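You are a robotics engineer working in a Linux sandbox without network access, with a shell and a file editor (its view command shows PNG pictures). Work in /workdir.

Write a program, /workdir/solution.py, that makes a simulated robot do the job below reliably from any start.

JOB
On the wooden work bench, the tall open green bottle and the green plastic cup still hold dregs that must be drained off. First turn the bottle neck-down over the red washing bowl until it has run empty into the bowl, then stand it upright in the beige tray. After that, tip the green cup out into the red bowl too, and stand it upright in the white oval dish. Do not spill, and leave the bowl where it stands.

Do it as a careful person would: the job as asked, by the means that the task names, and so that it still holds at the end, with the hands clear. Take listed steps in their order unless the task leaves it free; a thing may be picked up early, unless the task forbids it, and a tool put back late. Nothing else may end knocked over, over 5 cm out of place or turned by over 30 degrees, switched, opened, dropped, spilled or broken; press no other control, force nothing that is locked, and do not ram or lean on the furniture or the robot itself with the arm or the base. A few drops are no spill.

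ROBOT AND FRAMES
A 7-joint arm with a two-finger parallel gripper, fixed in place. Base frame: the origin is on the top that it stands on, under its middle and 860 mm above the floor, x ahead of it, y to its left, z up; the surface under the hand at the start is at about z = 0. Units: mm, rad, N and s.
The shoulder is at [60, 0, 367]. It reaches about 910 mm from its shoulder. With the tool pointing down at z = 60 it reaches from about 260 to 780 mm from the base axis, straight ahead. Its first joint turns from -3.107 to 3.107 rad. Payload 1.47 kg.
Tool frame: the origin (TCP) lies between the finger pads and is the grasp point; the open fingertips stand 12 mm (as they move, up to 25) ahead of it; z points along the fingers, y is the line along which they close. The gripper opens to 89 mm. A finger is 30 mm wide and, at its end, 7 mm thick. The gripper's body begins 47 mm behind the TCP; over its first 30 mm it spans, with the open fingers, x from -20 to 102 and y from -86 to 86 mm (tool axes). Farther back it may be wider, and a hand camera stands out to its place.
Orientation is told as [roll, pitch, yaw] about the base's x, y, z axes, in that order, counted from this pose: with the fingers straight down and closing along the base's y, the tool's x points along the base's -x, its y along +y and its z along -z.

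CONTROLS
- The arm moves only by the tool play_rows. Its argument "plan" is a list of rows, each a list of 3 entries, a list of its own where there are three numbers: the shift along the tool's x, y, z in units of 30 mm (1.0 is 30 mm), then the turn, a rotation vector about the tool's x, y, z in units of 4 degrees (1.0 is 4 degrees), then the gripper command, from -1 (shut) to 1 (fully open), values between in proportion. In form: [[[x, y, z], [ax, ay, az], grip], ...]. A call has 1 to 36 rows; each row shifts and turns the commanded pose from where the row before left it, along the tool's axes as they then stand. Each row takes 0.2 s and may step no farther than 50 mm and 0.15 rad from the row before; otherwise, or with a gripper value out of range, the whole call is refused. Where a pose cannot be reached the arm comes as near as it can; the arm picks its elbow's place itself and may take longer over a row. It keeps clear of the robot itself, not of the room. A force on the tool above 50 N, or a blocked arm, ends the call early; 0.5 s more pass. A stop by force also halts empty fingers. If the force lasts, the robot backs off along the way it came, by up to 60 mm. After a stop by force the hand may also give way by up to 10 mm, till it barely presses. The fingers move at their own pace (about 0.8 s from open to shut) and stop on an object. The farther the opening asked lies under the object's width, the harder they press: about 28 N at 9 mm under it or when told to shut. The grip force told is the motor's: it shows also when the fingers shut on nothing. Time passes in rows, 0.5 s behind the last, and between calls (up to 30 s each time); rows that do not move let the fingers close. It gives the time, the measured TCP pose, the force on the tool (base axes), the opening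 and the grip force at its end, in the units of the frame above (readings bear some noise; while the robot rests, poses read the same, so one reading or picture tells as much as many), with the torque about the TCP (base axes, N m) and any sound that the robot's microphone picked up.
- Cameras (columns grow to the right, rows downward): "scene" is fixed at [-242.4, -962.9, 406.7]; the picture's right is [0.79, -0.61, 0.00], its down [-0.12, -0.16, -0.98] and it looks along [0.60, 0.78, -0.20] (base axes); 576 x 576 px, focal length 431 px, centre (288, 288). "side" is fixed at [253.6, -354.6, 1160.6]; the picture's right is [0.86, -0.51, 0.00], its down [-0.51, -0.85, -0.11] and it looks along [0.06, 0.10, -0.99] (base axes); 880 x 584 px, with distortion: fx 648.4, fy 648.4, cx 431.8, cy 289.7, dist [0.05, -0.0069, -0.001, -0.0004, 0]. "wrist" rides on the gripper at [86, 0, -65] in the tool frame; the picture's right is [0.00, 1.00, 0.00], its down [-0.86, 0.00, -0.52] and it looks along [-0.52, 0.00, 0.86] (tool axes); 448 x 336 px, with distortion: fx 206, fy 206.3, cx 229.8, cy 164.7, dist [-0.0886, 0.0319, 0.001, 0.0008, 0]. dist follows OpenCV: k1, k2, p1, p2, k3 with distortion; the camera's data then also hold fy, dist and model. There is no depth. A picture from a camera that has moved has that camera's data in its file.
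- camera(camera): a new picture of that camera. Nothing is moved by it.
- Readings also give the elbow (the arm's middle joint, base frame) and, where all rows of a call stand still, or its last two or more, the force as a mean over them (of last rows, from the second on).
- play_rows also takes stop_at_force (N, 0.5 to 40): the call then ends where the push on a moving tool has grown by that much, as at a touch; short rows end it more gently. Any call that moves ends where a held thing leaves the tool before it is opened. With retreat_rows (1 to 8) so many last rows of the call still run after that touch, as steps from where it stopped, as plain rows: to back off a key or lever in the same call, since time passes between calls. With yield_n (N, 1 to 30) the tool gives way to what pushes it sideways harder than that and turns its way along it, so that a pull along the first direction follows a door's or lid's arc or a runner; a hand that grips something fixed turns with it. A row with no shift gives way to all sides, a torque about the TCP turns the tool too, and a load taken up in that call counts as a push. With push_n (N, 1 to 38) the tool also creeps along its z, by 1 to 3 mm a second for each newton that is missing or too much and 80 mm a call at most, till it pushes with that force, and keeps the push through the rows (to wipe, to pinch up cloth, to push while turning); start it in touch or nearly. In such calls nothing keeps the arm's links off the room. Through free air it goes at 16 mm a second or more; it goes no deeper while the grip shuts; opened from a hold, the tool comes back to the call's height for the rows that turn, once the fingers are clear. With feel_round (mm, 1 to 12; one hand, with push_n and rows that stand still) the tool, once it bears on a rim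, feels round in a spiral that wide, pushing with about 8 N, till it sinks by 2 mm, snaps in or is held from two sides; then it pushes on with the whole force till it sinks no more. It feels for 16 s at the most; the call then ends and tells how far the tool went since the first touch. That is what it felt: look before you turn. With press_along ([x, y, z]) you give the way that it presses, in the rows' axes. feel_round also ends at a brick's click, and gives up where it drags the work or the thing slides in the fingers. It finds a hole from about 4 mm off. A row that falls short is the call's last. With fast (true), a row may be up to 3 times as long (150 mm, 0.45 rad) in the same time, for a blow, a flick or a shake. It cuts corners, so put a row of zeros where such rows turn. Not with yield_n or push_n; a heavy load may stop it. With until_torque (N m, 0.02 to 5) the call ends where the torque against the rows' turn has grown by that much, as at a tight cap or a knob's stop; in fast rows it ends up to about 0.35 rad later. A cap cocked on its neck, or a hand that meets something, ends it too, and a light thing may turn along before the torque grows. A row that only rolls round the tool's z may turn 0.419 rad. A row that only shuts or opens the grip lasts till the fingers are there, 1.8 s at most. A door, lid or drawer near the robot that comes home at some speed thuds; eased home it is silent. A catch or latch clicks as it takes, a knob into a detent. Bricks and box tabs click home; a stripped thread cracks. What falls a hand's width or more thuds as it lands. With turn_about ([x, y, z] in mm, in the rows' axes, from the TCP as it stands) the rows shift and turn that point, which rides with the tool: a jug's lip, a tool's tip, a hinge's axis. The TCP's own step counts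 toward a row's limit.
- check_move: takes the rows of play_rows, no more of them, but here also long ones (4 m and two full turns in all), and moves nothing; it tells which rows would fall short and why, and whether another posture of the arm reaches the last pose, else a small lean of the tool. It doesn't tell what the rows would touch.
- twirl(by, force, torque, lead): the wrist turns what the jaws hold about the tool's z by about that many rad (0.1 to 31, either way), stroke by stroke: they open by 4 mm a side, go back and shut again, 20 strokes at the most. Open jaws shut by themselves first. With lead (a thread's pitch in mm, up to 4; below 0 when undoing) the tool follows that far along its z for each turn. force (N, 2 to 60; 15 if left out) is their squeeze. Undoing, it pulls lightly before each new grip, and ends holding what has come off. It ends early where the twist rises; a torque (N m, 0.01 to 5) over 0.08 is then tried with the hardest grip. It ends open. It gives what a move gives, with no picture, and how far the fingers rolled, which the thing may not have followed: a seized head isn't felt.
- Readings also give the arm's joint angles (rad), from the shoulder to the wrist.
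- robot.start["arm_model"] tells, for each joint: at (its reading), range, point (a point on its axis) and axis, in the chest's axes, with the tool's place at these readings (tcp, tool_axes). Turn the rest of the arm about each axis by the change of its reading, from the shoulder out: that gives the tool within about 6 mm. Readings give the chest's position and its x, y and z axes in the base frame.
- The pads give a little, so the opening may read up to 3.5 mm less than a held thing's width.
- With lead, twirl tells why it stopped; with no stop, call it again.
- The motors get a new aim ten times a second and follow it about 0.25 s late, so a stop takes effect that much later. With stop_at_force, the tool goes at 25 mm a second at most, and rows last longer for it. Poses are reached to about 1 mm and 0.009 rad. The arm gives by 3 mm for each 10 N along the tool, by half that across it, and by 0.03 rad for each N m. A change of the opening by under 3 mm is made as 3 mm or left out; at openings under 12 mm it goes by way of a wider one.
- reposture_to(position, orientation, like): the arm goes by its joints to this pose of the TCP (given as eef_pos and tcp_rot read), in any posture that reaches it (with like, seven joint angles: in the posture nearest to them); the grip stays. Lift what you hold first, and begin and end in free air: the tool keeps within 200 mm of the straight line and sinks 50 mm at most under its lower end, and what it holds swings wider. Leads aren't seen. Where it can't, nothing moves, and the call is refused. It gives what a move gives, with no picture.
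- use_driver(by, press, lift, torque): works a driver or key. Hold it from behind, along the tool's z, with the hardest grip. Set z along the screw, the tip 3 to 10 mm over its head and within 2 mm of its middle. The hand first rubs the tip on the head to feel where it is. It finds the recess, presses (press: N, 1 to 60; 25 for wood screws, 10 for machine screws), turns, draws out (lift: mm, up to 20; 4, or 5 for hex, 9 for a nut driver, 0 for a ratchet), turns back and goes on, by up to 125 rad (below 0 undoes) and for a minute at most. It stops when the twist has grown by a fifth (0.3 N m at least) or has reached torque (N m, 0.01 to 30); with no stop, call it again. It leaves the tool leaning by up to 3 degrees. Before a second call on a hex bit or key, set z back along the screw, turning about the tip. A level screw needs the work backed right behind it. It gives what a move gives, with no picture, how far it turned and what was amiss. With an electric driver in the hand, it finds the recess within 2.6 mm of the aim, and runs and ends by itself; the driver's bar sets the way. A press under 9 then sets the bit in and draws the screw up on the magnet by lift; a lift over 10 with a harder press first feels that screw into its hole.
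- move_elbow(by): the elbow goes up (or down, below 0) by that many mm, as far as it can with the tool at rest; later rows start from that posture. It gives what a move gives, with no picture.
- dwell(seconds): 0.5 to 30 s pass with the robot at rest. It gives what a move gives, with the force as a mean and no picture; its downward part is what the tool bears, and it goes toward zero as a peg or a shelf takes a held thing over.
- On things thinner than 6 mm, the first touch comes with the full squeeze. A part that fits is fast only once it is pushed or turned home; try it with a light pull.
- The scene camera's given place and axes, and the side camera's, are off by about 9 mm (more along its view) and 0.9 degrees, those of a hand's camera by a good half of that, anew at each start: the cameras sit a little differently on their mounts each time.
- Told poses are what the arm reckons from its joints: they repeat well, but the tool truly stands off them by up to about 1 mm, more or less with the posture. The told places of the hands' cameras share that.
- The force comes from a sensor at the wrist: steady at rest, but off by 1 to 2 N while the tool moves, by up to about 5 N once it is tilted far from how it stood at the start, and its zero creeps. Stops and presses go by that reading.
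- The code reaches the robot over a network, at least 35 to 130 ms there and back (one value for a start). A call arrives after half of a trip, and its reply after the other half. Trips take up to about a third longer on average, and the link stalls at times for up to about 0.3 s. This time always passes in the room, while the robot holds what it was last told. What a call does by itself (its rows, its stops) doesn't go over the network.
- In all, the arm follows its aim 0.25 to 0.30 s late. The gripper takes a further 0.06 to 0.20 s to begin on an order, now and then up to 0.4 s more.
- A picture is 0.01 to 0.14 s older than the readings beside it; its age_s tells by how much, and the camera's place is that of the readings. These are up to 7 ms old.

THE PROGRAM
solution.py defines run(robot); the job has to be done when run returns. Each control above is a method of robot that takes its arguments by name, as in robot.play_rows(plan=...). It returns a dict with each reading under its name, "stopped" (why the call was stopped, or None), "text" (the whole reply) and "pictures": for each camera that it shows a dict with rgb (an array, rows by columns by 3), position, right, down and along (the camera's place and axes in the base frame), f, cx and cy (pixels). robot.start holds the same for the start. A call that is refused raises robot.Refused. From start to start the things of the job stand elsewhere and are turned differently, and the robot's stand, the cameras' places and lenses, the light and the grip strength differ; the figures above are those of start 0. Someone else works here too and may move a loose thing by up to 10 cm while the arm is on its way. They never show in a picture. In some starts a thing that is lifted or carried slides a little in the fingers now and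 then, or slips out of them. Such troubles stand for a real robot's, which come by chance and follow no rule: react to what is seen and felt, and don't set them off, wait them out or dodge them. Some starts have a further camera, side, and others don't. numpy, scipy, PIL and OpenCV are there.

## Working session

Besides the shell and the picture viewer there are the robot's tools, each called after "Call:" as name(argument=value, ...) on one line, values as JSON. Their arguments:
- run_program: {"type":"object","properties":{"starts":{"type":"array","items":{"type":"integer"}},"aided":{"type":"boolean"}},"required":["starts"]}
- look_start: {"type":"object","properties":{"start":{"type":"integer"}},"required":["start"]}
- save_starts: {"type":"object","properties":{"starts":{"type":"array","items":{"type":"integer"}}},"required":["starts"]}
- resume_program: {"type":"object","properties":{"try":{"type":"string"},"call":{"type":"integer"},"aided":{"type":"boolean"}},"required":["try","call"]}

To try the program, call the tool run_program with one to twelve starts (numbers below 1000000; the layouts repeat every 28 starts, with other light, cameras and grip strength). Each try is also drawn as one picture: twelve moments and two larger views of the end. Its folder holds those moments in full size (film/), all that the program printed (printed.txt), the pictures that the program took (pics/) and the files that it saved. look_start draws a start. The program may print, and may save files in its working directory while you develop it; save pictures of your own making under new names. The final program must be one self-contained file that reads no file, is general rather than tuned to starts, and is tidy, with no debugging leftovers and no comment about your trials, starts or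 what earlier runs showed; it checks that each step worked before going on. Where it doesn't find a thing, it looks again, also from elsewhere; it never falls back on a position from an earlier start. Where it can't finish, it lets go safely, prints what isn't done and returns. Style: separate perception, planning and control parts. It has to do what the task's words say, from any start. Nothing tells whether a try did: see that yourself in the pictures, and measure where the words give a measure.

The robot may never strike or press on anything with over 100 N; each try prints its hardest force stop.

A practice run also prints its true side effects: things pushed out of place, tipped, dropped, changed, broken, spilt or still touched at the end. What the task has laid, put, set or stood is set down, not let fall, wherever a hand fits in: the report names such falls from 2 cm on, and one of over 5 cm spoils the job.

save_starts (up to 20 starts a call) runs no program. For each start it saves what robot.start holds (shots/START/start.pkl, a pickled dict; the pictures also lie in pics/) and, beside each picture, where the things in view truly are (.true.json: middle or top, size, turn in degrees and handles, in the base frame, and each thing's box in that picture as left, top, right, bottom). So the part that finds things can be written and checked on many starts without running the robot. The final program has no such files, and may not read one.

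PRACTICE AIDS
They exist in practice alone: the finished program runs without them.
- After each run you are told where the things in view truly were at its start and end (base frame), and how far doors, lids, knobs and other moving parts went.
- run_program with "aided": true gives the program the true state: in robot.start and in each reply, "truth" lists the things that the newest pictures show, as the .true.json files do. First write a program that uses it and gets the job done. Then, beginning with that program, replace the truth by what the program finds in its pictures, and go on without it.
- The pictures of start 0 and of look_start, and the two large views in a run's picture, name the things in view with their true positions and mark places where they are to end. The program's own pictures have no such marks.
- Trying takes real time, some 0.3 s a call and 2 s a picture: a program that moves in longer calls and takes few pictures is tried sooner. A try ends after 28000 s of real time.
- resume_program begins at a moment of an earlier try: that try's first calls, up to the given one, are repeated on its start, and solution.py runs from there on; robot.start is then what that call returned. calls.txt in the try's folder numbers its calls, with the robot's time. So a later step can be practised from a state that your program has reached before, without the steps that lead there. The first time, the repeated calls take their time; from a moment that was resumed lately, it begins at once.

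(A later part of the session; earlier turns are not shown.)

View /workdir/runs/029_start1027/film.png

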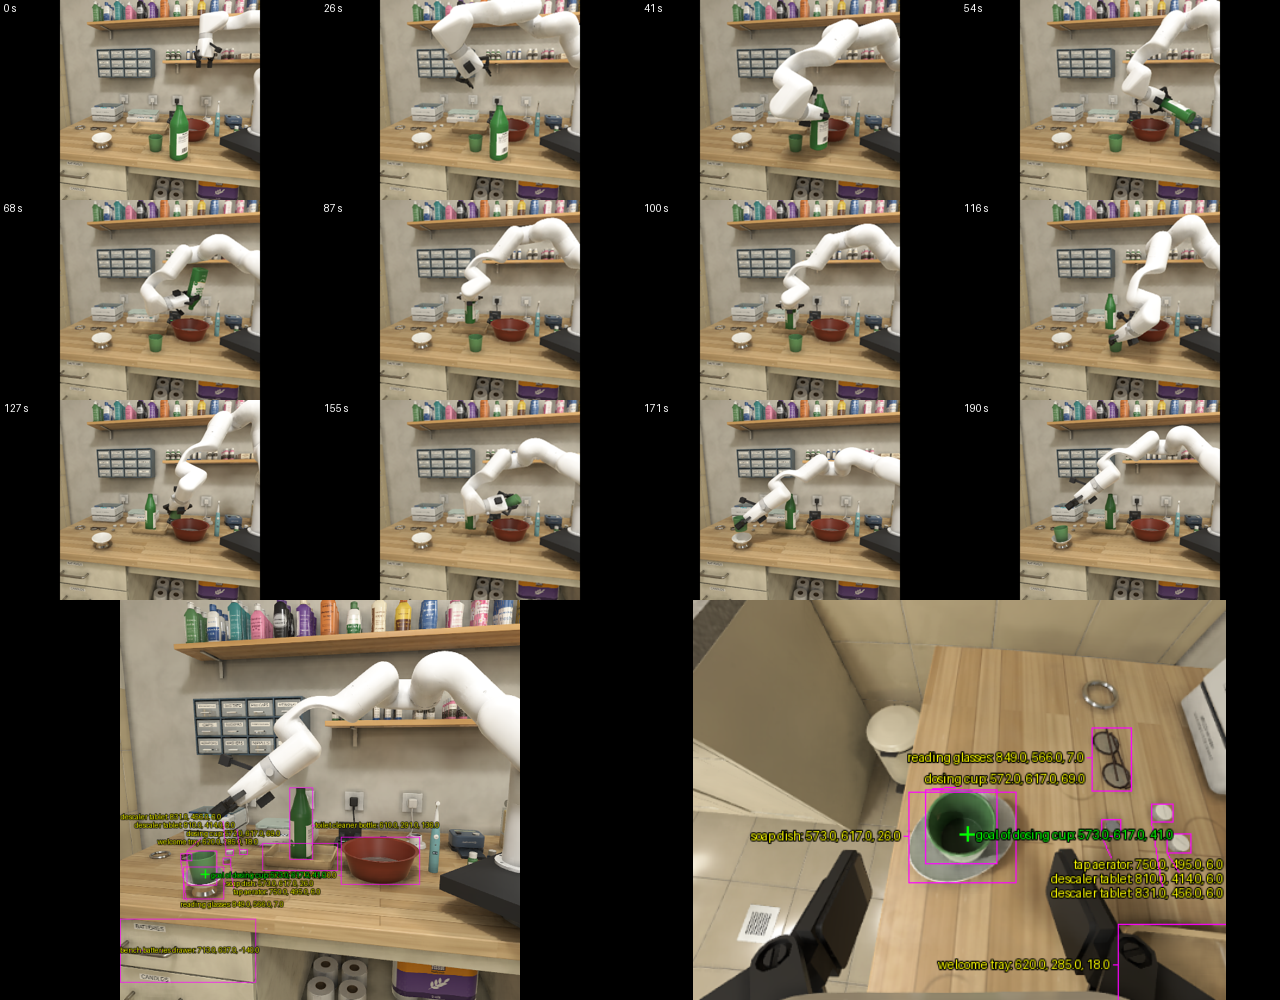

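Call:
run_program(starts=[1033,1034,1035,1036,1037,1038,1039,1040,1041,1042,1043,1044])

```text
start 1033: the program ran to its end; ended at 232 s after 149 calls; force stops 0; side effects: none; picture: runs/030_start1033/film.png
truly, at the start (base frame, mm): toilet cleaner bottle middle [363.0, 427.0, 132.0], turned 95.0 degrees; washing bowl middle [258.0, 277.0, 40.0], turned 109.0 degrees; welcome tray middle [671.0, 334.0, 18.0], turned -140.0 degrees; dosing cup middle [510.0, 489.0, 35.0], turned -103.0 degrees; soap dish middle [618.0, 622.0, 26.0], turned -89.0 degrees
truly, at the end (base frame, mm): toilet cleaner bottle middle [672.0, 335.0, 136.0], turned 52.0 degrees; washing bowl middle [258.0, 277.0, 40.0], turned 109.0 degrees; welcome tray middle [671.0, 334.0, 18.0], turned -140.0 degrees; dosing cup middle [618.0, 624.0, 69.0], turned -50.0 degrees; soap dish middle [618.0, 622.0, 26.0], turned -89.0 degrees; tap aerator middle [750.0, 495.0, 6.0], turned -135.0 degrees; reading glasses middle [849.0, 566.0, 7.0], turned -127.0 degrees; descaler tablet middle [831.0, 456.0, 6.0], turned -135.0 degrees; descaler tablet middle [810.0, 414.0, 6.0], turned -85.0 degrees
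truly, parts that move: electric toothbrush on button slides from 0 (shut) to 3 (open) mm: -0 at the start, -0 to -0 on the way, -0 at the end; ultraviolet steriliser start button slides from 0 (shut) to 3 (open) mm: -0 at the start, -0 to -0 on the way, -0 at the end; battery tester test button slides from 0 (shut) to 3 (open) mm: -0 at the start, -0 to -0 on the way, -0 at the end; battery charger charge button slides from 0 (shut) to 3 (open) mm: -0 at the start, -0 to -0 on the way, -0 at the end; ultraviolet steriliser lid turns from 0 (shut) to 105 (open) degrees: -0 at the start, -0 to -0 on the way, -0 at the end; ultrasonic cleaner start button slides from 0 (shut) to 3 (open) mm: -0 at the start, -0 to -0 on the way, -0 at the end; bench batteries drawer slides from 0 (shut) to 370 (open) mm: 0 at the start, 0 to 0 on the way, 0 at the end

start 1034: the program ran to its end; ended at 268 s after 171 calls; force stops 0; side effects: none; picture: runs/030_start1034/film.png
truly, at the start (base frame, mm): toilet cleaner bottle middle [520.0, -638.0, 132.0], turned -118.0 degrees; washing bowl middle [617.0, -406.0, 40.0], turned 139.0 degrees; welcome tray middle [385.0, -186.0, 18.0], turned 131.0 degrees; dosing cup middle [284.0, -345.0, 35.0], turned -46.0 degrees; soap dish middle [184.0, -247.0, 26.0], turned -103.0 degrees; brass nipple middle [533.0, 247.0, 363.0], turned -43.0 degrees; thread tape reel middle [613.0, 166.0, 356.0], turned -45.0 degrees; shower aerators drawer middle [576.0, 255.0, 440.0], slid to 0.0 (shut 0.0, open 110.0); nipples drawer middle [576.0, 255.0, 365.0], slid to 0.0 (shut 0.0, open 110.0); brass nipple middle [558.0, 274.0, 363.0], turned -39.0 degrees; thread tape reel middle [640.0, 190.0, 356.0], turned -51.0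 degrees; washer seals drawer middle [658.0, 174.0, 440.0], slid to 0.0 (shut 0.0, open 110.0); tape drawer middle [658.0, 174.0, 365.0], slid to 0.0 (shut 0.0, open 110.0); mat suckers drawer middle [658.0, 174.0, 515.0], slid to 0.0 (shut 0.0, open 110.0); suckers drawer middle [495.0, 336.0, 440.0], slid to 0.0 (shut 0.0, open 110.0); washers drawer middle [495.0, 336.0, 365.0], slid to 0.0 (shut 0.0, open 110.0)
truly, at the end (base frame, mm): toilet cleaner bottle middle [386.0, -184.0, 136.0], turned -134.0 degrees; washing bowl middle [617.0, -406.0, 40.0], turned 139.0 degrees; welcome tray middle [385.0, -186.0, 18.0], turned 131.0 degrees; dosing cup middle [184.0, -247.0, 68.0], turned -69.0 degrees; soap dish middle [184.0, -247.0, 26.0], turned -103.0 degrees; tap aerator middle [283.0, -28.0, 6.0], turned -45.0 degrees; descaler tablet middle [364.0, 32.0, 6.0], turned 5.0 degrees; descaler tablet middle [322.0, 53.0, 6.0], turned -45.0 degrees; reading glasses middle [212.0, 71.0, 7.0], turned -37.0 degrees; bench batteries drawer middle [140.0, -65.0, -140.0], slid to 0.0 (shut 0.0, open 370.0)
truly, parts that move: shower aerators drawer slides from 0 (shut) to 110 (open) mm: 0 at the start, 0 to 0 on the way, 0 at the end; nipples drawer slides from 0 (shut) to 110 (open) mm: 0 at the start, 0 to 0 on the way, 0 at the end; washer seals drawer slides from 0 (shut) to 110 (open) mm: 0 at the start, 0 to 0 on the way, 0 at the end; tape drawer slides from 0 (shut) to 110 (open) mm: 0 at the start, 0 to 0 on the way, 0 at the end; mat suckers drawer slides from 0 (shut) to 110 (open) mm: 0 at the start, 0 to 0 on the way, 0 at the end; suckers drawer slides from 0 (shut) to 110 (open) mm: 0 at the start, 0 to 0 on the way, 0 at the end; washers drawer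 slides from 0 (shut) to 110 (open) mm: 0 at the start, 0 to 0 on the way, 0 at the end; electric toothbrush on button slides from 0 (shut) to 3 (open) mm: -0 at the start, -0 to -0 on the way, -0 at the end
Trying again: the arm did not get to the bottle.

start 1035: the program ran to its end; ended at 182 s after 114 calls; force stops 0; side effects: none; picture: runs/030_start1035/film.png
truly, at the start (base frame, mm): toilet cleaner bottle middle [242.0, 348.0, 132.0], turned -76.0 degrees; washing bowl middle [458.0, 197.0, 40.0], turned 46.0 degrees; welcome tray middle [608.0, 378.0, 18.0], turned 119.0 degrees; dosing cup middle [392.0, 483.0, 35.0], turned 143.0 degrees; soap dish middle [616.0, 604.0, 26.0], turned 128.0 degrees; white toothbrush head middle [310.0, 2.0, 185.0], turned -135.0 degrees
truly, at the end (base frame, mm): toilet cleaner bottle middle [610.0, 376.0, 136.0], turned -48.0 degrees; washing bowl middle [458.0, 197.0, 40.0], turned 46.0 degrees; welcome tray middle [608.0, 378.0, 18.0], turned 119.0 degrees; dosing cup middle [615.0, 606.0, 68.0], turned 163.0 degrees; soap dish middle [617.0, 604.0, 26.0], turned 128.0 degrees; tap aerator middle [749.0, 495.0, 6.0], turned -135.0 degrees; reading glasses middle [848.0, 566.0, 7.0], turned -127.0 degrees; descaler tablet middle [831.0, 456.0, 6.0], turned -135.0 degrees; descaler tablet middle [810.0, 414.0, 6.0], turned -85.0 degrees; bench batteries drawer middle [713.0, 638.0, -140.0], slid to 0.0 (shut 0.0, open 370.0)
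truly, parts that move: electric toothbrush on button slides from 0 (shut) to 3 (open) mm: -0 at the start, -0 to -0 on the way, -0 at the end; battery tester test button slides from 0 (shut) to 3 (open) mm: -0 at the start, -0 to -0 on the way, -0 at the end; battery charger charge button slides from 0 (shut) to 3 (open) mm: -0 at the start, -0 to -0 on the way, -0 at the end; ultraviolet steriliser start button slides from 0 (shut) to 3 (open) mm: -0 at the start, -0 to -0 on the way, -0 at the end; ultraviolet steriliser lid turns from 0 (shut) to 105 (open) degrees: -0 at the start, -0 to -0 on the way, -0 at the end; bench batteries drawer slides from 0 (shut) to 370 (open) mm: 0 at the start, 0 to 0 on the way, 0 at the end; ultrasonic cleaner start button slides from 0 (shut) to 3 (open) mm: -0 at the start, -0 to -0 on the way, -0 at the end; bench candles drawer slides from 0 (shut) to 370 (open) mm: 0 at the start, 0 to 0 on the way, 0 at the end

start 1036: the program ran to its end; ended at 239 s after 151 calls; force stops 0; side effects: none; picture: runs/030_start1036/film.png
truly, at the start (base frame, mm): toilet cleaner bottle middle [620.0, -551.0, 132.0], turned -99.0 degrees; washing bowl middle [549.0, -345.0, 40.0], turned -45.0 degrees; welcome tray middle [346.0, -134.0, 18.0], turned -30.0 degrees; dosing cup middle [367.0, -494.0, 35.0], turned -146.0 degrees; soap dish middle [92.0, -199.0, 26.0], turned 0.0 degrees
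truly, at the end (base frame, mm): toilet cleaner bottle middle [347.0, -136.0, 136.0], turned 55.0 degrees; washing bowl middle [549.0, -345.0, 40.0], turned -45.0 degrees; welcome tray middle [346.0, -134.0, 18.0], turned -30.0 degrees; dosing cup middle [92.0, -199.0, 69.0], turned -45.0 degrees; soap dish middle [92.0, -199.0, 26.0], turned 0.0 degrees; tap aerator middle [212.0, -28.0, 6.0], turned -45.0 degrees; reading glasses middle [141.0, 71.0, 7.0], turned -37.0 degrees; bench batteries drawer middle [70.0, -65.0, -140.0], slid to 0.0 (shut 0.0, open 370.0); descaler tablet middle [251.0, 53.0, 6.0], turned -45.0 degrees; descaler tablet middle [293.0, 32.0, 6.0], turned 5.0 degrees
truly, parts that move: ultrasonic cleaner start button slides from 0 (shut) to 3 (open) mm: -0 at the start, -0 to -0 on the way, -0 at the end; ultraviolet steriliser start button slides from 0 (shut) to 3 (open) mm: -0 at the start, -0 to -0 on the way, -0 at the end; electric toothbrush on button slides from 0 (shut) to 3 (open) mm: -0 at the start, -0 to -0 on the way, -0 at the end; battery tester test button slides from 0 (shut) to 3 (open) mm: -0 at the start, -0 to -0 on the way, -0 at the end; label printer switch turns from 0 (shut) to 14 (open) degrees: -0 at the start, -0 to -0 on the way, -0 at the end; label printer print button slides from 0 (shut) to 3 (open) mm: -0 at the start, -0 to -0 on the way, -0 at the end; battery charger charge button slides from 0 (shut) to 3 (open) mm: -0 at the start, -0 to -0 on the way, -0 at the end; ultraviolet steriliser lid turns from 0 (shut) to 105 (open) degrees: -0 at the start, -0 to -0 on the way, -0 at the end

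start 1037: the program ran to its end; ended at 184 s after 119 calls; force stops 0; side effects: none; picture: runs/030_start1037/film.png
truly, at the start (base frame, mm): toilet cleaner bottle middle [212.0, 252.0, 132.0], turned 136.0 degrees; washing bowl middle [375.0, 108.0, 40.0], turned 33.0 degrees; welcome tray middle [556.0, 283.0, 18.0], turned 123.0 degrees; dosing cup middle [452.0, 483.0, 35.0], turned 177.0 degrees; soap dish middle [585.0, 575.0, 26.0], turned -179.0 degrees
truly, at the end (base frame, mm): toilet cleaner bottle middle [562.0, 279.0, 136.0], turned 140.0 degrees; washing bowl middle [375.0, 108.0, 40.0], turned 33.0 degrees; welcome tray middle [556.0, 283.0, 18.0], turned 123.0 degrees; dosing cup middle [586.0, 573.0, 69.0], turned -150.0 degrees; soap dish middle [585.0, 573.0, 26.0], turned 178.0 degrees; tap aerator middle [714.0, 460.0, 6.0], turned -135.0 degrees; reading glasses middle [813.0, 530.0, 7.0], turned -127.0 degrees; descaler tablet middle [795.0, 421.0, 6.0], turned -135.0 degrees; descaler tablet middle [774.0, 378.0, 6.0], turned -85.0 degrees; bench batteries drawer middle [678.0, 602.0, -140.0], slid to 0.0 (shut 0.0, open 370.0); ultraviolet steriliser start button middle [703.0, 174.0, 46.0], slid to -0.0 (shut 0.0, open 3.0); ultrasonic cleaner start button middle [926.0, 389.0, 109.0], slid to -0.0 (shut 0.0, open 3.0)
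truly, parts that move: electric toothbrush on button slides from 0 (shut) to 3 (open) mm: -0 at the start, -0 to -0 on the way, -0 at the end; battery tester test button slides from 0 (shut) to 3 (open) mm: -0 at the start, -0 to -0 on the way, -0 at the end; battery charger charge button slides from 0 (shut) to 3 (open) mm: -0 at the start, -0 to -0 on the way, -0 at the end; ultraviolet steriliser start button slides from 0 (shut) to 3 (open) mm: -0 at the start, -0 to -0 on the way, -0 at the end; ultraviolet steriliser lid turns from 0 (shut) to 105 (open) degrees: -0 at the start, -0 to -0 on the way, -0 at the end; ultrasonic cleaner start button slides from 0 (shut) to 3 (open) mm: -0 at the start, -0 to -0 on the way, -0 at the end; bench batteries drawer slides from 0 (shut) to 370 (open) mm: 0 at the start, 0 to 0 on the way, 0 at the end; bench candles drawer slides from 0 (shut) to 370 (open) mm: 0 at the start, 0 to 0 on the way, 0 at the end

start 1038: the program ran to its end; ended at 181 s after 117 calls; force stops 0; side effects: none; picture: runs/030_start1038/film.png
truly, at the start (base frame, mm): toilet cleaner bottle middle [488.0, 452.0, 132.0], turned -123.0 degrees; washing bowl middle [368.0, 594.0, 40.0], turned 45.0 degrees; welcome tray middle [151.0, 402.0, 18.0], turned 44.0 degrees; dosing cup middle [298.0, 312.0, 35.0], turned 13.0 degrees; soap dish middle [236.0, 130.0, 26.0], turned -102.0 degrees
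truly, at the end (base frame, mm): toilet cleaner bottle middle [150.0, 405.0, 136.0], turned -49.0 degrees; washing bowl middle [368.0, 594.0, 40.0], turned 45.0 degrees; welcome tray middle [151.0, 402.0, 18.0], turned 44.0 degrees; dosing cup middle [236.0, 129.0, 69.0], turned 28.0 degrees; soap dish middle [236.0, 130.0, 26.0], turned -102.0 degrees; tap aerator middle [28.0, 283.0, 6.0], turned 45.0 degrees; bench batteries drawer middle [65.0, 140.0, -140.0], slid to 0.0 (shut 0.0, open 370.0); reading glasses middle [-71.0, 212.0, 7.0], turned 53.0 degrees
truly, parts that move: electric toothbrush on button slides from 0 (shut) to 3 (open) mm: -0 at the start, -0 to -0 on the way, -0 at the end; battery tester test button slides from 0 (shut) to 3 (open) mm: -0 at the start, -0 to -0 on the way, -0 at the end; battery charger charge button slides from 0 (shut) to 3 (open) mm: -0 at the start, -0 to -0 on the way, -0 at the end; ultraviolet steriliser start button slides from 0 (shut) to 3 (open) mm: -0 at the start, -0 to -0 on the way, -0 at the end; ultraviolet steriliser lid turns from 0 (shut) to 105 (open) degrees: -0 at the start, -0 to -0 on the way, -0 at the end; ultrasonic cleaner start button slides from 0 (shut) to 3 (open) mm: -0 at the start, -0 to -0 on the way, -0 at the end; bench batteries drawer slides from 0 (shut) to 370 (open) mm: 0 at the start, 0 to 0 on the way, 0 at the end; bench candles drawer slides from 0 (shut) to 370 (open) mm: 0 at the start, 0 to 0 on the way, 0 at the end

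start 1039: the program ran to its end; ended at 176 s after 114 calls; force stops 0; side effects: none; picture: runs/030_start1039/film.png
truly, at the start (base frame, mm): toilet cleaner bottle middle [232.0, 265.0, 132.0], turned 15.0 degrees; washing bowl middle [410.0, 184.0, 40.0], turned -135.0 degrees; welcome tray middle [666.0, 381.0, 18.0], turned -55.0 degrees; dosing cup middle [332.0, 350.0, 35.0], turned -140.0 degrees; soap dish middle [496.0, 553.0, 26.0], turned 164.0 degrees; white toothbrush head middle [310.0, 2.0, 185.0], turned -135.0 degrees; electric toothbrush on button middle [301.0, 10.0, 115.0], slid to -0.0 (shut 0.0, open 3.0); electric toothbrush middle [311.0, 0.0, 86.0], turned -135.0 degrees
truly, at the end (base frame, mm): toilet cleaner bottle middle [662.0, 381.0, 136.0], turned 145.0 degrees; washing bowl middle [410.0, 184.0, 40.0], turned -135.0 degrees; welcome tray middle [666.0, 381.0, 18.0], turned -55.0 degrees; dosing cup middle [501.0, 550.0, 69.0], turned -39.0 degrees; soap dish middle [498.0, 551.0, 26.0], turned 161.0 degrees; tap aerator middle [749.0, 495.0, 6.0], turned -135.0 degrees; descaler tablet middle [810.0, 414.0, 6.0], turned -85.0 degrees; descaler tablet middle [831.0, 456.0, 6.0], turned -135.0 degrees
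truly, parts that move: electric toothbrush on button slides from 0 (shut) to 3 (open) mm: -0 at the start, -0 to -0 on the way, -0 at the end; battery tester test button slides from 0 (shut) to 3 (open) mm: -0 at the start, -0 to -0 on the way, -0 at the end; battery charger charge button slides from 0 (shut) to 3 (open) mm: -0 at the start, -0 to -0 on the way, -0 at the end; ultraviolet steriliser start button slides from 0 (shut) to 3 (open) mm: -0 at the start, -0 to -0 on the way, -0 at the end; ultraviolet steriliser lid turns from 0 (shut) to 105 (open) degrees: -0 at the start, -0 to -0 on the way, -0 at the end; ultrasonic cleaner start button slides from 0 (shut) to 3 (open) mm: -0 at the start, -0 to -0 on the way, -0 at the end; ultrasonic cleaner lid turns from 0 (shut) to 105 (open) degrees: -0 at the start, -0 to -0 on the way, -0 at the end; bench batteries drawer slides from 0 (shut) to 370 (open) mm: 0 at the start, 0 to 0 on the way, 0 at the end

start 1040: the program ran to its end; ended at 183 s after 121 calls; force stops 0; side effects: none; picture: runs/030_start1040/film.png
truly, at the start (base frame, mm): toilet cleaner bottle middle [255.0, -180.0, 132.0], turned -75.0 degrees; washing bowl middle [176.0, -422.0, 40.0], turned -133.0 degrees; welcome tray middle [342.0, -629.0, 18.0], turned 60.0 degrees; dosing cup middle [402.0, -321.0, 35.0], turned 177.0 degrees; soap dish middle [648.0, -605.0, 26.0], turned -34.0 degrees
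truly, at the end (base frame, mm): toilet cleaner bottle middle [342.0, -631.0, 136.0], turned 48.0 degrees; washing bowl middle [176.0, -422.0, 40.0], turned -133.0 degrees; welcome tray middle [342.0, -629.0, 18.0], turned 60.0 degrees; dosing cup middle [651.0, -605.0, 69.0], turned -123.0 degrees; soap dish middle [650.0, -605.0, 26.0], turned -32.0 degrees; tap aerator middle [495.0, -750.0, 6.0], turned 135.0 degrees; reading glasses middle [566.0, -849.0, 7.0], turned 143.0 degrees; bench batteries drawer middle [637.0, -713.0, -140.0], slid to 0.0 (shut 0.0, open 370.0); descaler tablet middle [456.0, -831.0, 6.0], turned 135.0 degrees; descaler tablet middle [414.0, -810.0, 6.0], turned -175.0 degrees
truly, parts that move: electric toothbrush on button slides from 0 (shut) to 3 (open) mm: -0 at the start, -0 to -0 on the way, -0 at the end; battery tester test button slides from 0 (shut) to 3 (open) mm: -0 at the start, -0 to -0 on the way, -0 at the end; battery charger charge button slides from 0 (shut) to 3 (open) mm: -0 at the start, -0 to -0 on the way, -0 at the end; ultraviolet steriliser start button slides from 0 (shut) to 3 (open) mm: -0 at the start, -0 to -0 on the way, -0 at the end; ultraviolet steriliser lid turns from 0 (shut) to 105 (open) degrees: -0 at the start, -0 to -0 on the way, -0 at the end; ultrasonic cleaner start button slides from 0 (shut) to 3 (open) mm: -0 at the start, -0 to -0 on the way, -0 at the end; bench batteries drawer slides from 0 (shut) to 370 (open) mm: 0 at the start, 0 to 0 on the way, 0 at the end; bench candles drawer slides from 0 (shut) to 370 (open) mm: 0 at the start, 0 to 0 on the way, 0 at the end

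start 1041: the program ran to its end; ended at 193 s after 121 calls; force stops 0; side effects: none; picture: runs/030_start1041/film.png
truly, at the start (base frame, mm): toilet cleaner bottle middle [163.0, 281.0, 132.0], turned -33.0 degrees; washing bowl middle [364.0, 175.0, 40.0], turned -132.0 degrees; welcome tray middle [643.0, 308.0, 18.0], turned 42.0 degrees; dosing cup middle [327.0, 432.0, 35.0], turned 155.0 degrees; soap dish middle [546.0, 648.0, 26.0], turned -61.0 degrees; white toothbrush head middle [310.0, 2.0, 185.0], turned -135.0 degrees; electric toothbrush on button middle [301.0, 10.0, 115.0], slid to -0.0 (shut 0.0, open 3.0); guest shower gel bottle middle [623.0, -101.0, 509.0], turned -139.0 degrees; guest shower gel bottle middle [653.0, -72.0, 509.0], turned -132.0 degrees; guest shower gel bottle middle [595.0, -130.0, 509.0], turned -138.0 degrees; guest shampoo bottle middle [707.0, -21.0, 509.0], turned -136.0 degrees; electric toothbrush middle [311.0, 0.0, 86.0], turned -135.0 degrees; guest shower gel cap middle [623.0, -101.0, 544.0], turned -139.0 degrees; guest shower gel cap middle [653.0, -72.0, 544.0], turned -132.0 degrees; guest shower gel cap middle [595.0, -130.0, 544.0], turned -138.0 degrees; guest shampoo bottle middle [735.0, 7.0, 509.0], turned -130.0 degrees
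truly, at the end (base frame, mm): toilet cleaner bottle middle [644.0, 306.0, 136.0], turned -38.0 degrees; washing bowl middle [364.0, 175.0, 40.0], turned -132.0 degrees; welcome tray middle [643.0, 308.0, 18.0], turned 42.0 degrees; dosing cup middle [545.0, 650.0, 69.0], turned -127.0 degrees; soap dish middle [546.0, 648.0, 26.0], turned -61.0 degrees; tap aerator middle [749.0, 495.0, 6.0], turned -135.0 degrees; reading glasses middle [848.0, 566.0, 7.0], turned -127.0 degrees; bench batteries drawer middle [713.0, 638.0, -140.0], slid to 0.0 (shut 0.0, open 370.0); descaler tablet middle [831.0, 456.0, 6.0], turned -135.0 degrees; descaler tablet middle [810.0, 414.0, 6.0], turned -85.0 degrees
truly, parts that move: electric toothbrush on button slides from 0 (shut) to 3 (open) mm: -0 at the start, -0 to -0 on the way, -0 at the end; battery tester test button slides from 0 (shut) to 3 (open) mm: -0 at the start, -0 to -0 on the way, -0 at the end; battery charger charge button slides from 0 (shut) to 3 (open) mm: -0 at the start, -0 to -0 on the way, -0 at the end; ultraviolet steriliser start button slides from 0 (shut) to 3 (open) mm: -0 at the start, -0 to -0 on the way, -0 at the end; ultraviolet steriliser lid turns from 0 (shut) to 105 (open) degrees: -0 at the start, -0 to -0 on the way, -0 at the end; ultrasonic cleaner start button slides from 0 (shut) to 3 (open) mm: -0 at the start, -0 to -0 on the way, -0 at the end; bench batteries drawer slides from 0 (shut) to 370 (open) mm: 0 at the start, 0 to 0 on the way, 0 at the end; bench candles drawer slides from 0 (shut) to 370 (open) mm: 0 at the start, 0 to 0 on the way, 0 at the end

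start 1042: the program ran to its end; ended at 179 s after 117 calls; force stops 0; side effects: none; picture: runs/030_start1042/film.png
truly, at the start (base frame, mm): toilet cleaner bottle middle [383.0, 89.0, 132.0], turned -86.0 degrees; washing bowl middle [398.0, -169.0, 40.0], turned 102.0 degrees; welcome tray middle [682.0, -219.0, 18.0], turned 34.0 degrees; dosing cup middle [528.0, 104.0, 35.0], turned -177.0 degrees; soap dish middle [723.0, 25.0, 26.0], turned -5.0 degrees; white toothbrush head middle [220.0, -218.0, 185.0], turned 180.0 degrees; electric toothbrush on button middle [220.0, -206.0, 115.0], slid to -0.0 (shut 0.0, open 3.0); electric toothbrush middle [220.0, -220.0, 86.0], turned 180.0 degrees; guest shower gel bottle middle [411.0, -512.0, 509.0], turned -177.0 degrees; guest shampoo bottle middle [485.0, -516.0, 509.0], turned 179.0 degrees; guest shampoo bottle middle [525.0, -515.0, 509.0], turned -175.0 degrees; guest shower gel bottle middle [369.0, -512.0, 509.0], turned 176.0 degrees; guest shower gel cap middle [411.0, -512.0, 544.0], turned -177.0 degrees; guest shampoo cap middle [485.0, -516.0, 544.0], turned 179.0 degrees; guest shower gel bottle middle [329.0, -513.0, 509.0], turned 177.0 degrees; guest shampoo cap middle [525.0, -515.0, 544.0], turned -175.0 degrees
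truly, at the end (base frame, mm): toilet cleaner bottle middle [684.0, -226.0, 136.0], turned -79.0 degrees; washing bowl middle [398.0, -169.0, 40.0], turned 102.0 degrees; welcome tray middle [682.0, -219.0, 18.0], turned 34.0 degrees; dosing cup middle [722.0, 25.0, 69.0], turned -168.0 degrees; soap dish middle [723.0, 25.0, 26.0], turned -5.0 degrees; tap aerator middle [880.0, -180.0, 6.0], turned 180.0 degrees
truly, parts that move: electric toothbrush on button slides from 0 (shut) to 3 (open) mm: -0 at the start, -0 to -0 on the way, -0 at the end; battery tester test button slides from 0 (shut) to 3 (open) mm: -0 at the start, -0 to -0 on the way, -0 at the end; battery charger charge button slides from 0 (shut) to 3 (open) mm: -0 at the start, -0 to -0 on the way, -0 at the end; ultraviolet steriliser start button slides from 0 (shut) to 3 (open) mm: -0 at the start, -0 to -0 on the way, -0 at the end; ultraviolet steriliser lid turns from 0 (shut) to 105 (open) degrees: -0 at the start, -0 to -0 on the way, -0 at the end; ultrasonic cleaner start button slides from 0 (shut) to 3 (open) mm: -0 at the start, -0 to -0 on the way, -0 at the end; bench batteries drawer slides from 0 (shut) to 370 (open) mm: 0 at the start, 0 to 0 on the way, 0 at the end; bench candles drawer slides from 0 (shut) to 370 (open) mm: 0 at the start, 0 to 0 on the way, 0 at the end

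start 1043: the program ran to its end; ended at 188 s after 121 calls; force stops 0; side effects: none; picture: runs/030_start1043/film.png
truly, at the start (base frame, mm): toilet cleaner bottle middle [197.0, 284.0, 132.0], turned -134.0 degrees; washing bowl middle [436.0, 173.0, 40.0], turned -135.0 degrees; welcome tray middle [666.0, 335.0, 18.0], turned 39.0 degrees; dosing cup middle [401.0, 428.0, 35.0], turned 172.0 degrees; soap dish middle [631.0, 602.0, 26.0], turned -115.0 degrees; white toothbrush head middle [310.0, 2.0, 185.0], turned -135.0 degrees; electric toothbrush on button middle [301.0, 10.0, 115.0], slid to -0.0 (shut 0.0, open 3.0)
truly, at the end (base frame, mm): toilet cleaner bottle middle [667.0, 333.0, 136.0], turned -51.0 degrees; washing bowl middle [436.0, 173.0, 40.0], turned -135.0 degrees; welcome tray middle [666.0, 335.0, 18.0], turned 39.0 degrees; dosing cup middle [632.0, 601.0, 69.0], turned -150.0 degrees; soap dish middle [632.0, 602.0, 26.0], turned -115.0 degrees; tap aerator middle [749.0, 495.0, 6.0], turned -135.0 degrees; reading glasses middle [848.0, 566.0, 7.0], turned -127.0 degrees; descaler tablet middle [831.0, 456.0, 6.0], turned -135.0 degrees; descaler tablet middle [810.0, 414.0, 6.0], turned -85.0 degrees; bench batteries drawer middle [713.0, 638.0, -140.0], slid to -0.0 (shut 0.0, open 370.0); ultrasonic cleaner start button middle [962.0, 424.0, 109.0], slid to -0.0 (shut 0.0, open 3.0); ultraviolet steriliser start button middle [738.0, 209.0, 46.0], slid to -0.0 (shut 0.0, open 3.0); bangle middle [947.0, 665.0, 5.0], turned -135.0 degrees
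truly, parts that move: electric toothbrush on button slides from 0 (shut) to 3 (open) mm: -0 at the start, -0 to -0 on the way, -0 at the end; battery tester test button slides from 0 (shut) to 3 (open) mm: -0 at the start, -0 to -0 on the way, -0 at the end; battery charger charge button slides from 0 (shut) to 3 (open) mm: -0 at the start, -0 to -0 on the way, -0 at the end; ultraviolet steriliser start button slides from 0 (shut) to 3 (open) mm: -0 at the start, -0 to -0 on the way, -0 at the end; ultraviolet steriliser lid turns from 0 (shut) to 105 (open) degrees: -0 at the start, -0 to -0 on the way, -0 at the end; ultrasonic cleaner start button slides from 0 (shut) to 3 (open) mm: -0 at the start, -0 to -0 on the way, -0 at the end; bench batteries drawer slides from 0 (shut) to 370 (open) mm: -0 at the start, -0 to -0 on the way, -0 at the end; tape drawer slides from 0 (shut) to 110 (open) mm: 0 at the start, 0 to 0 on the way, 0 at the end

start 1044: the program ran to its end; ended at 181 s after 117 calls; force stops 0; side effects: none; picture: runs/030_start1044/film.png
truly, at the start (base frame, mm): toilet cleaner bottle middle [274.0, 389.0, 132.0], turned 133.0 degrees; washing bowl middle [410.0, 184.0, 40.0], turned -135.0 degrees; welcome tray middle [638.0, 411.0, 18.0], turned 131.0 degrees; dosing cup middle [399.0, 494.0, 35.0], turned -160.0 degrees; soap dish middle [519.0, 591.0, 26.0], turned 139.0 degrees
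truly, at the end (base frame, mm): toilet cleaner bottle middle [638.0, 412.0, 136.0], turned 167.0 degrees; washing bowl middle [410.0, 184.0, 40.0], turned -135.0 degrees; welcome tray middle [638.0, 411.0, 18.0], turned 131.0 degrees; dosing cup middle [517.0, 593.0, 69.0], turned -128.0 degrees; soap dish middle [519.0, 591.0, 26.0], turned 139.0 degrees; tap aerator middle [749.0, 495.0, 6.0], turned -135.0 degrees; descaler tablet middle [810.0, 414.0, 6.0], turned -85.0 degrees; descaler tablet middle [831.0, 456.0, 6.0], turned -135.0 degrees; reading glasses middle [848.0, 566.0, 7.0], turned -127.0 degrees
truly, parts that move: electric toothbrush on button slides from 0 (shut) to 3 (open) mm: -0 at the start, -0 to -0 on the way, -0 at the end; battery tester test button slides from 0 (shut) to 3 (open) mm: -0 at the start, -0 to -0 on the way, -0 at the end; battery charger charge button slides from 0 (shut) to 3 (open) mm: -0 at the start, -0 to -0 on the way, -0 at the end; ultraviolet steriliser start button slides from 0 (shut) to 3 (open) mm: -0 at the start, -0 to -0 on the way, -0 at the end; ultraviolet steriliser lid turns from 0 (shut) to 105 (open) degrees: -0 at the start, -0 to -0 on the way, -0 at the end; ultrasonic cleaner start button slides from 0 (shut) to 3 (open) mm: -0 at the start, -0 to -0 on the way, -0 at the end; ultrasonic cleaner lid turns from 0 (shut) to 105 (open) degrees: -0 at the start, -0 to -0 on the way, -0 at the end
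```

```bash
cd /workdir && cat runs/030_start1034/printed.txt; head -70 runs/030_start1034/calls.txt | cut -c1-220; grep -n "did not get to" solution.py
```

```text
Trying again: the arm did not get to the bottle.
1 2.6 s reposture_to
2 4.6 s reposture_to
3 6.6 s reposture_to
4 8.0 s reposture_to
5 9.0 s reposture_to
6 9.0 s camera
7 10.9 s reposture_to
8 12.3 s reposture_to
9 13.6 s reposture_to
10 13.6 s camera
11 15.9 s reposture_to
12 18.1 s reposture_to
13 18.1 s camera
14 20.4 s reposture_to
15 20.4 s camera
16 26.2 s reposture_to
17 27.7 s reposture_to
18 30.7 s play_rows
19 32.4 s reposture_to
20 34.0 s reposture_to
21 34.1 s camera
22 35.5 s reposture_to
23 36.7 s reposture_to
24 36.8 s camera
25 48.1 s reposture_to
26 49.7 s reposture_to
27 51.3 s reposture_to
28 52.8 s reposture_to
29 52.9 s camera
30 52.9 s camera
31 53.0 s camera
32 58.6 s play_rows
33 58.7 s camera
34 60.7 s play_rows
35 60.7 s camera
36 62.7 s play_rows
37 64.5 s play_rows
38 64.6 s camera
39 66.8 s play_rows
40 66.8 s camera
41 66.9 s camera
42 67.0 s camera
43 75.6 s play_rows
44 81.2 s play_rows
45 81.2 s camera
46 81.3 s camera
47 81.4 s camera
48 83.0 s play_rows
49 85.9 s play_rows
50 88.2 s play_rows
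51 89.7 s dwell
52 91.5 s play_rows
53 93.9 s play_rows
54 94.0 s camera
55 94.0 s camera
56 94.1 s camera
57 96.7 s play_rows
58 100.8 s reposture_to
59 102.5 s reposture_to
60 104.2 s reposture_to
61 106.0 s reposture_to
62 107.7 s reposture_to
63 107.8 s camera
64 107.9 s camera
65 108.0 s camera
66 112.5 s play_rows
67 112.5 s camera
68 114.6 s play_rows
69 114.7 s camera
70 116.9 s play_rows
1683:            raise Setback(f"the arm did not get to the {name}")
```

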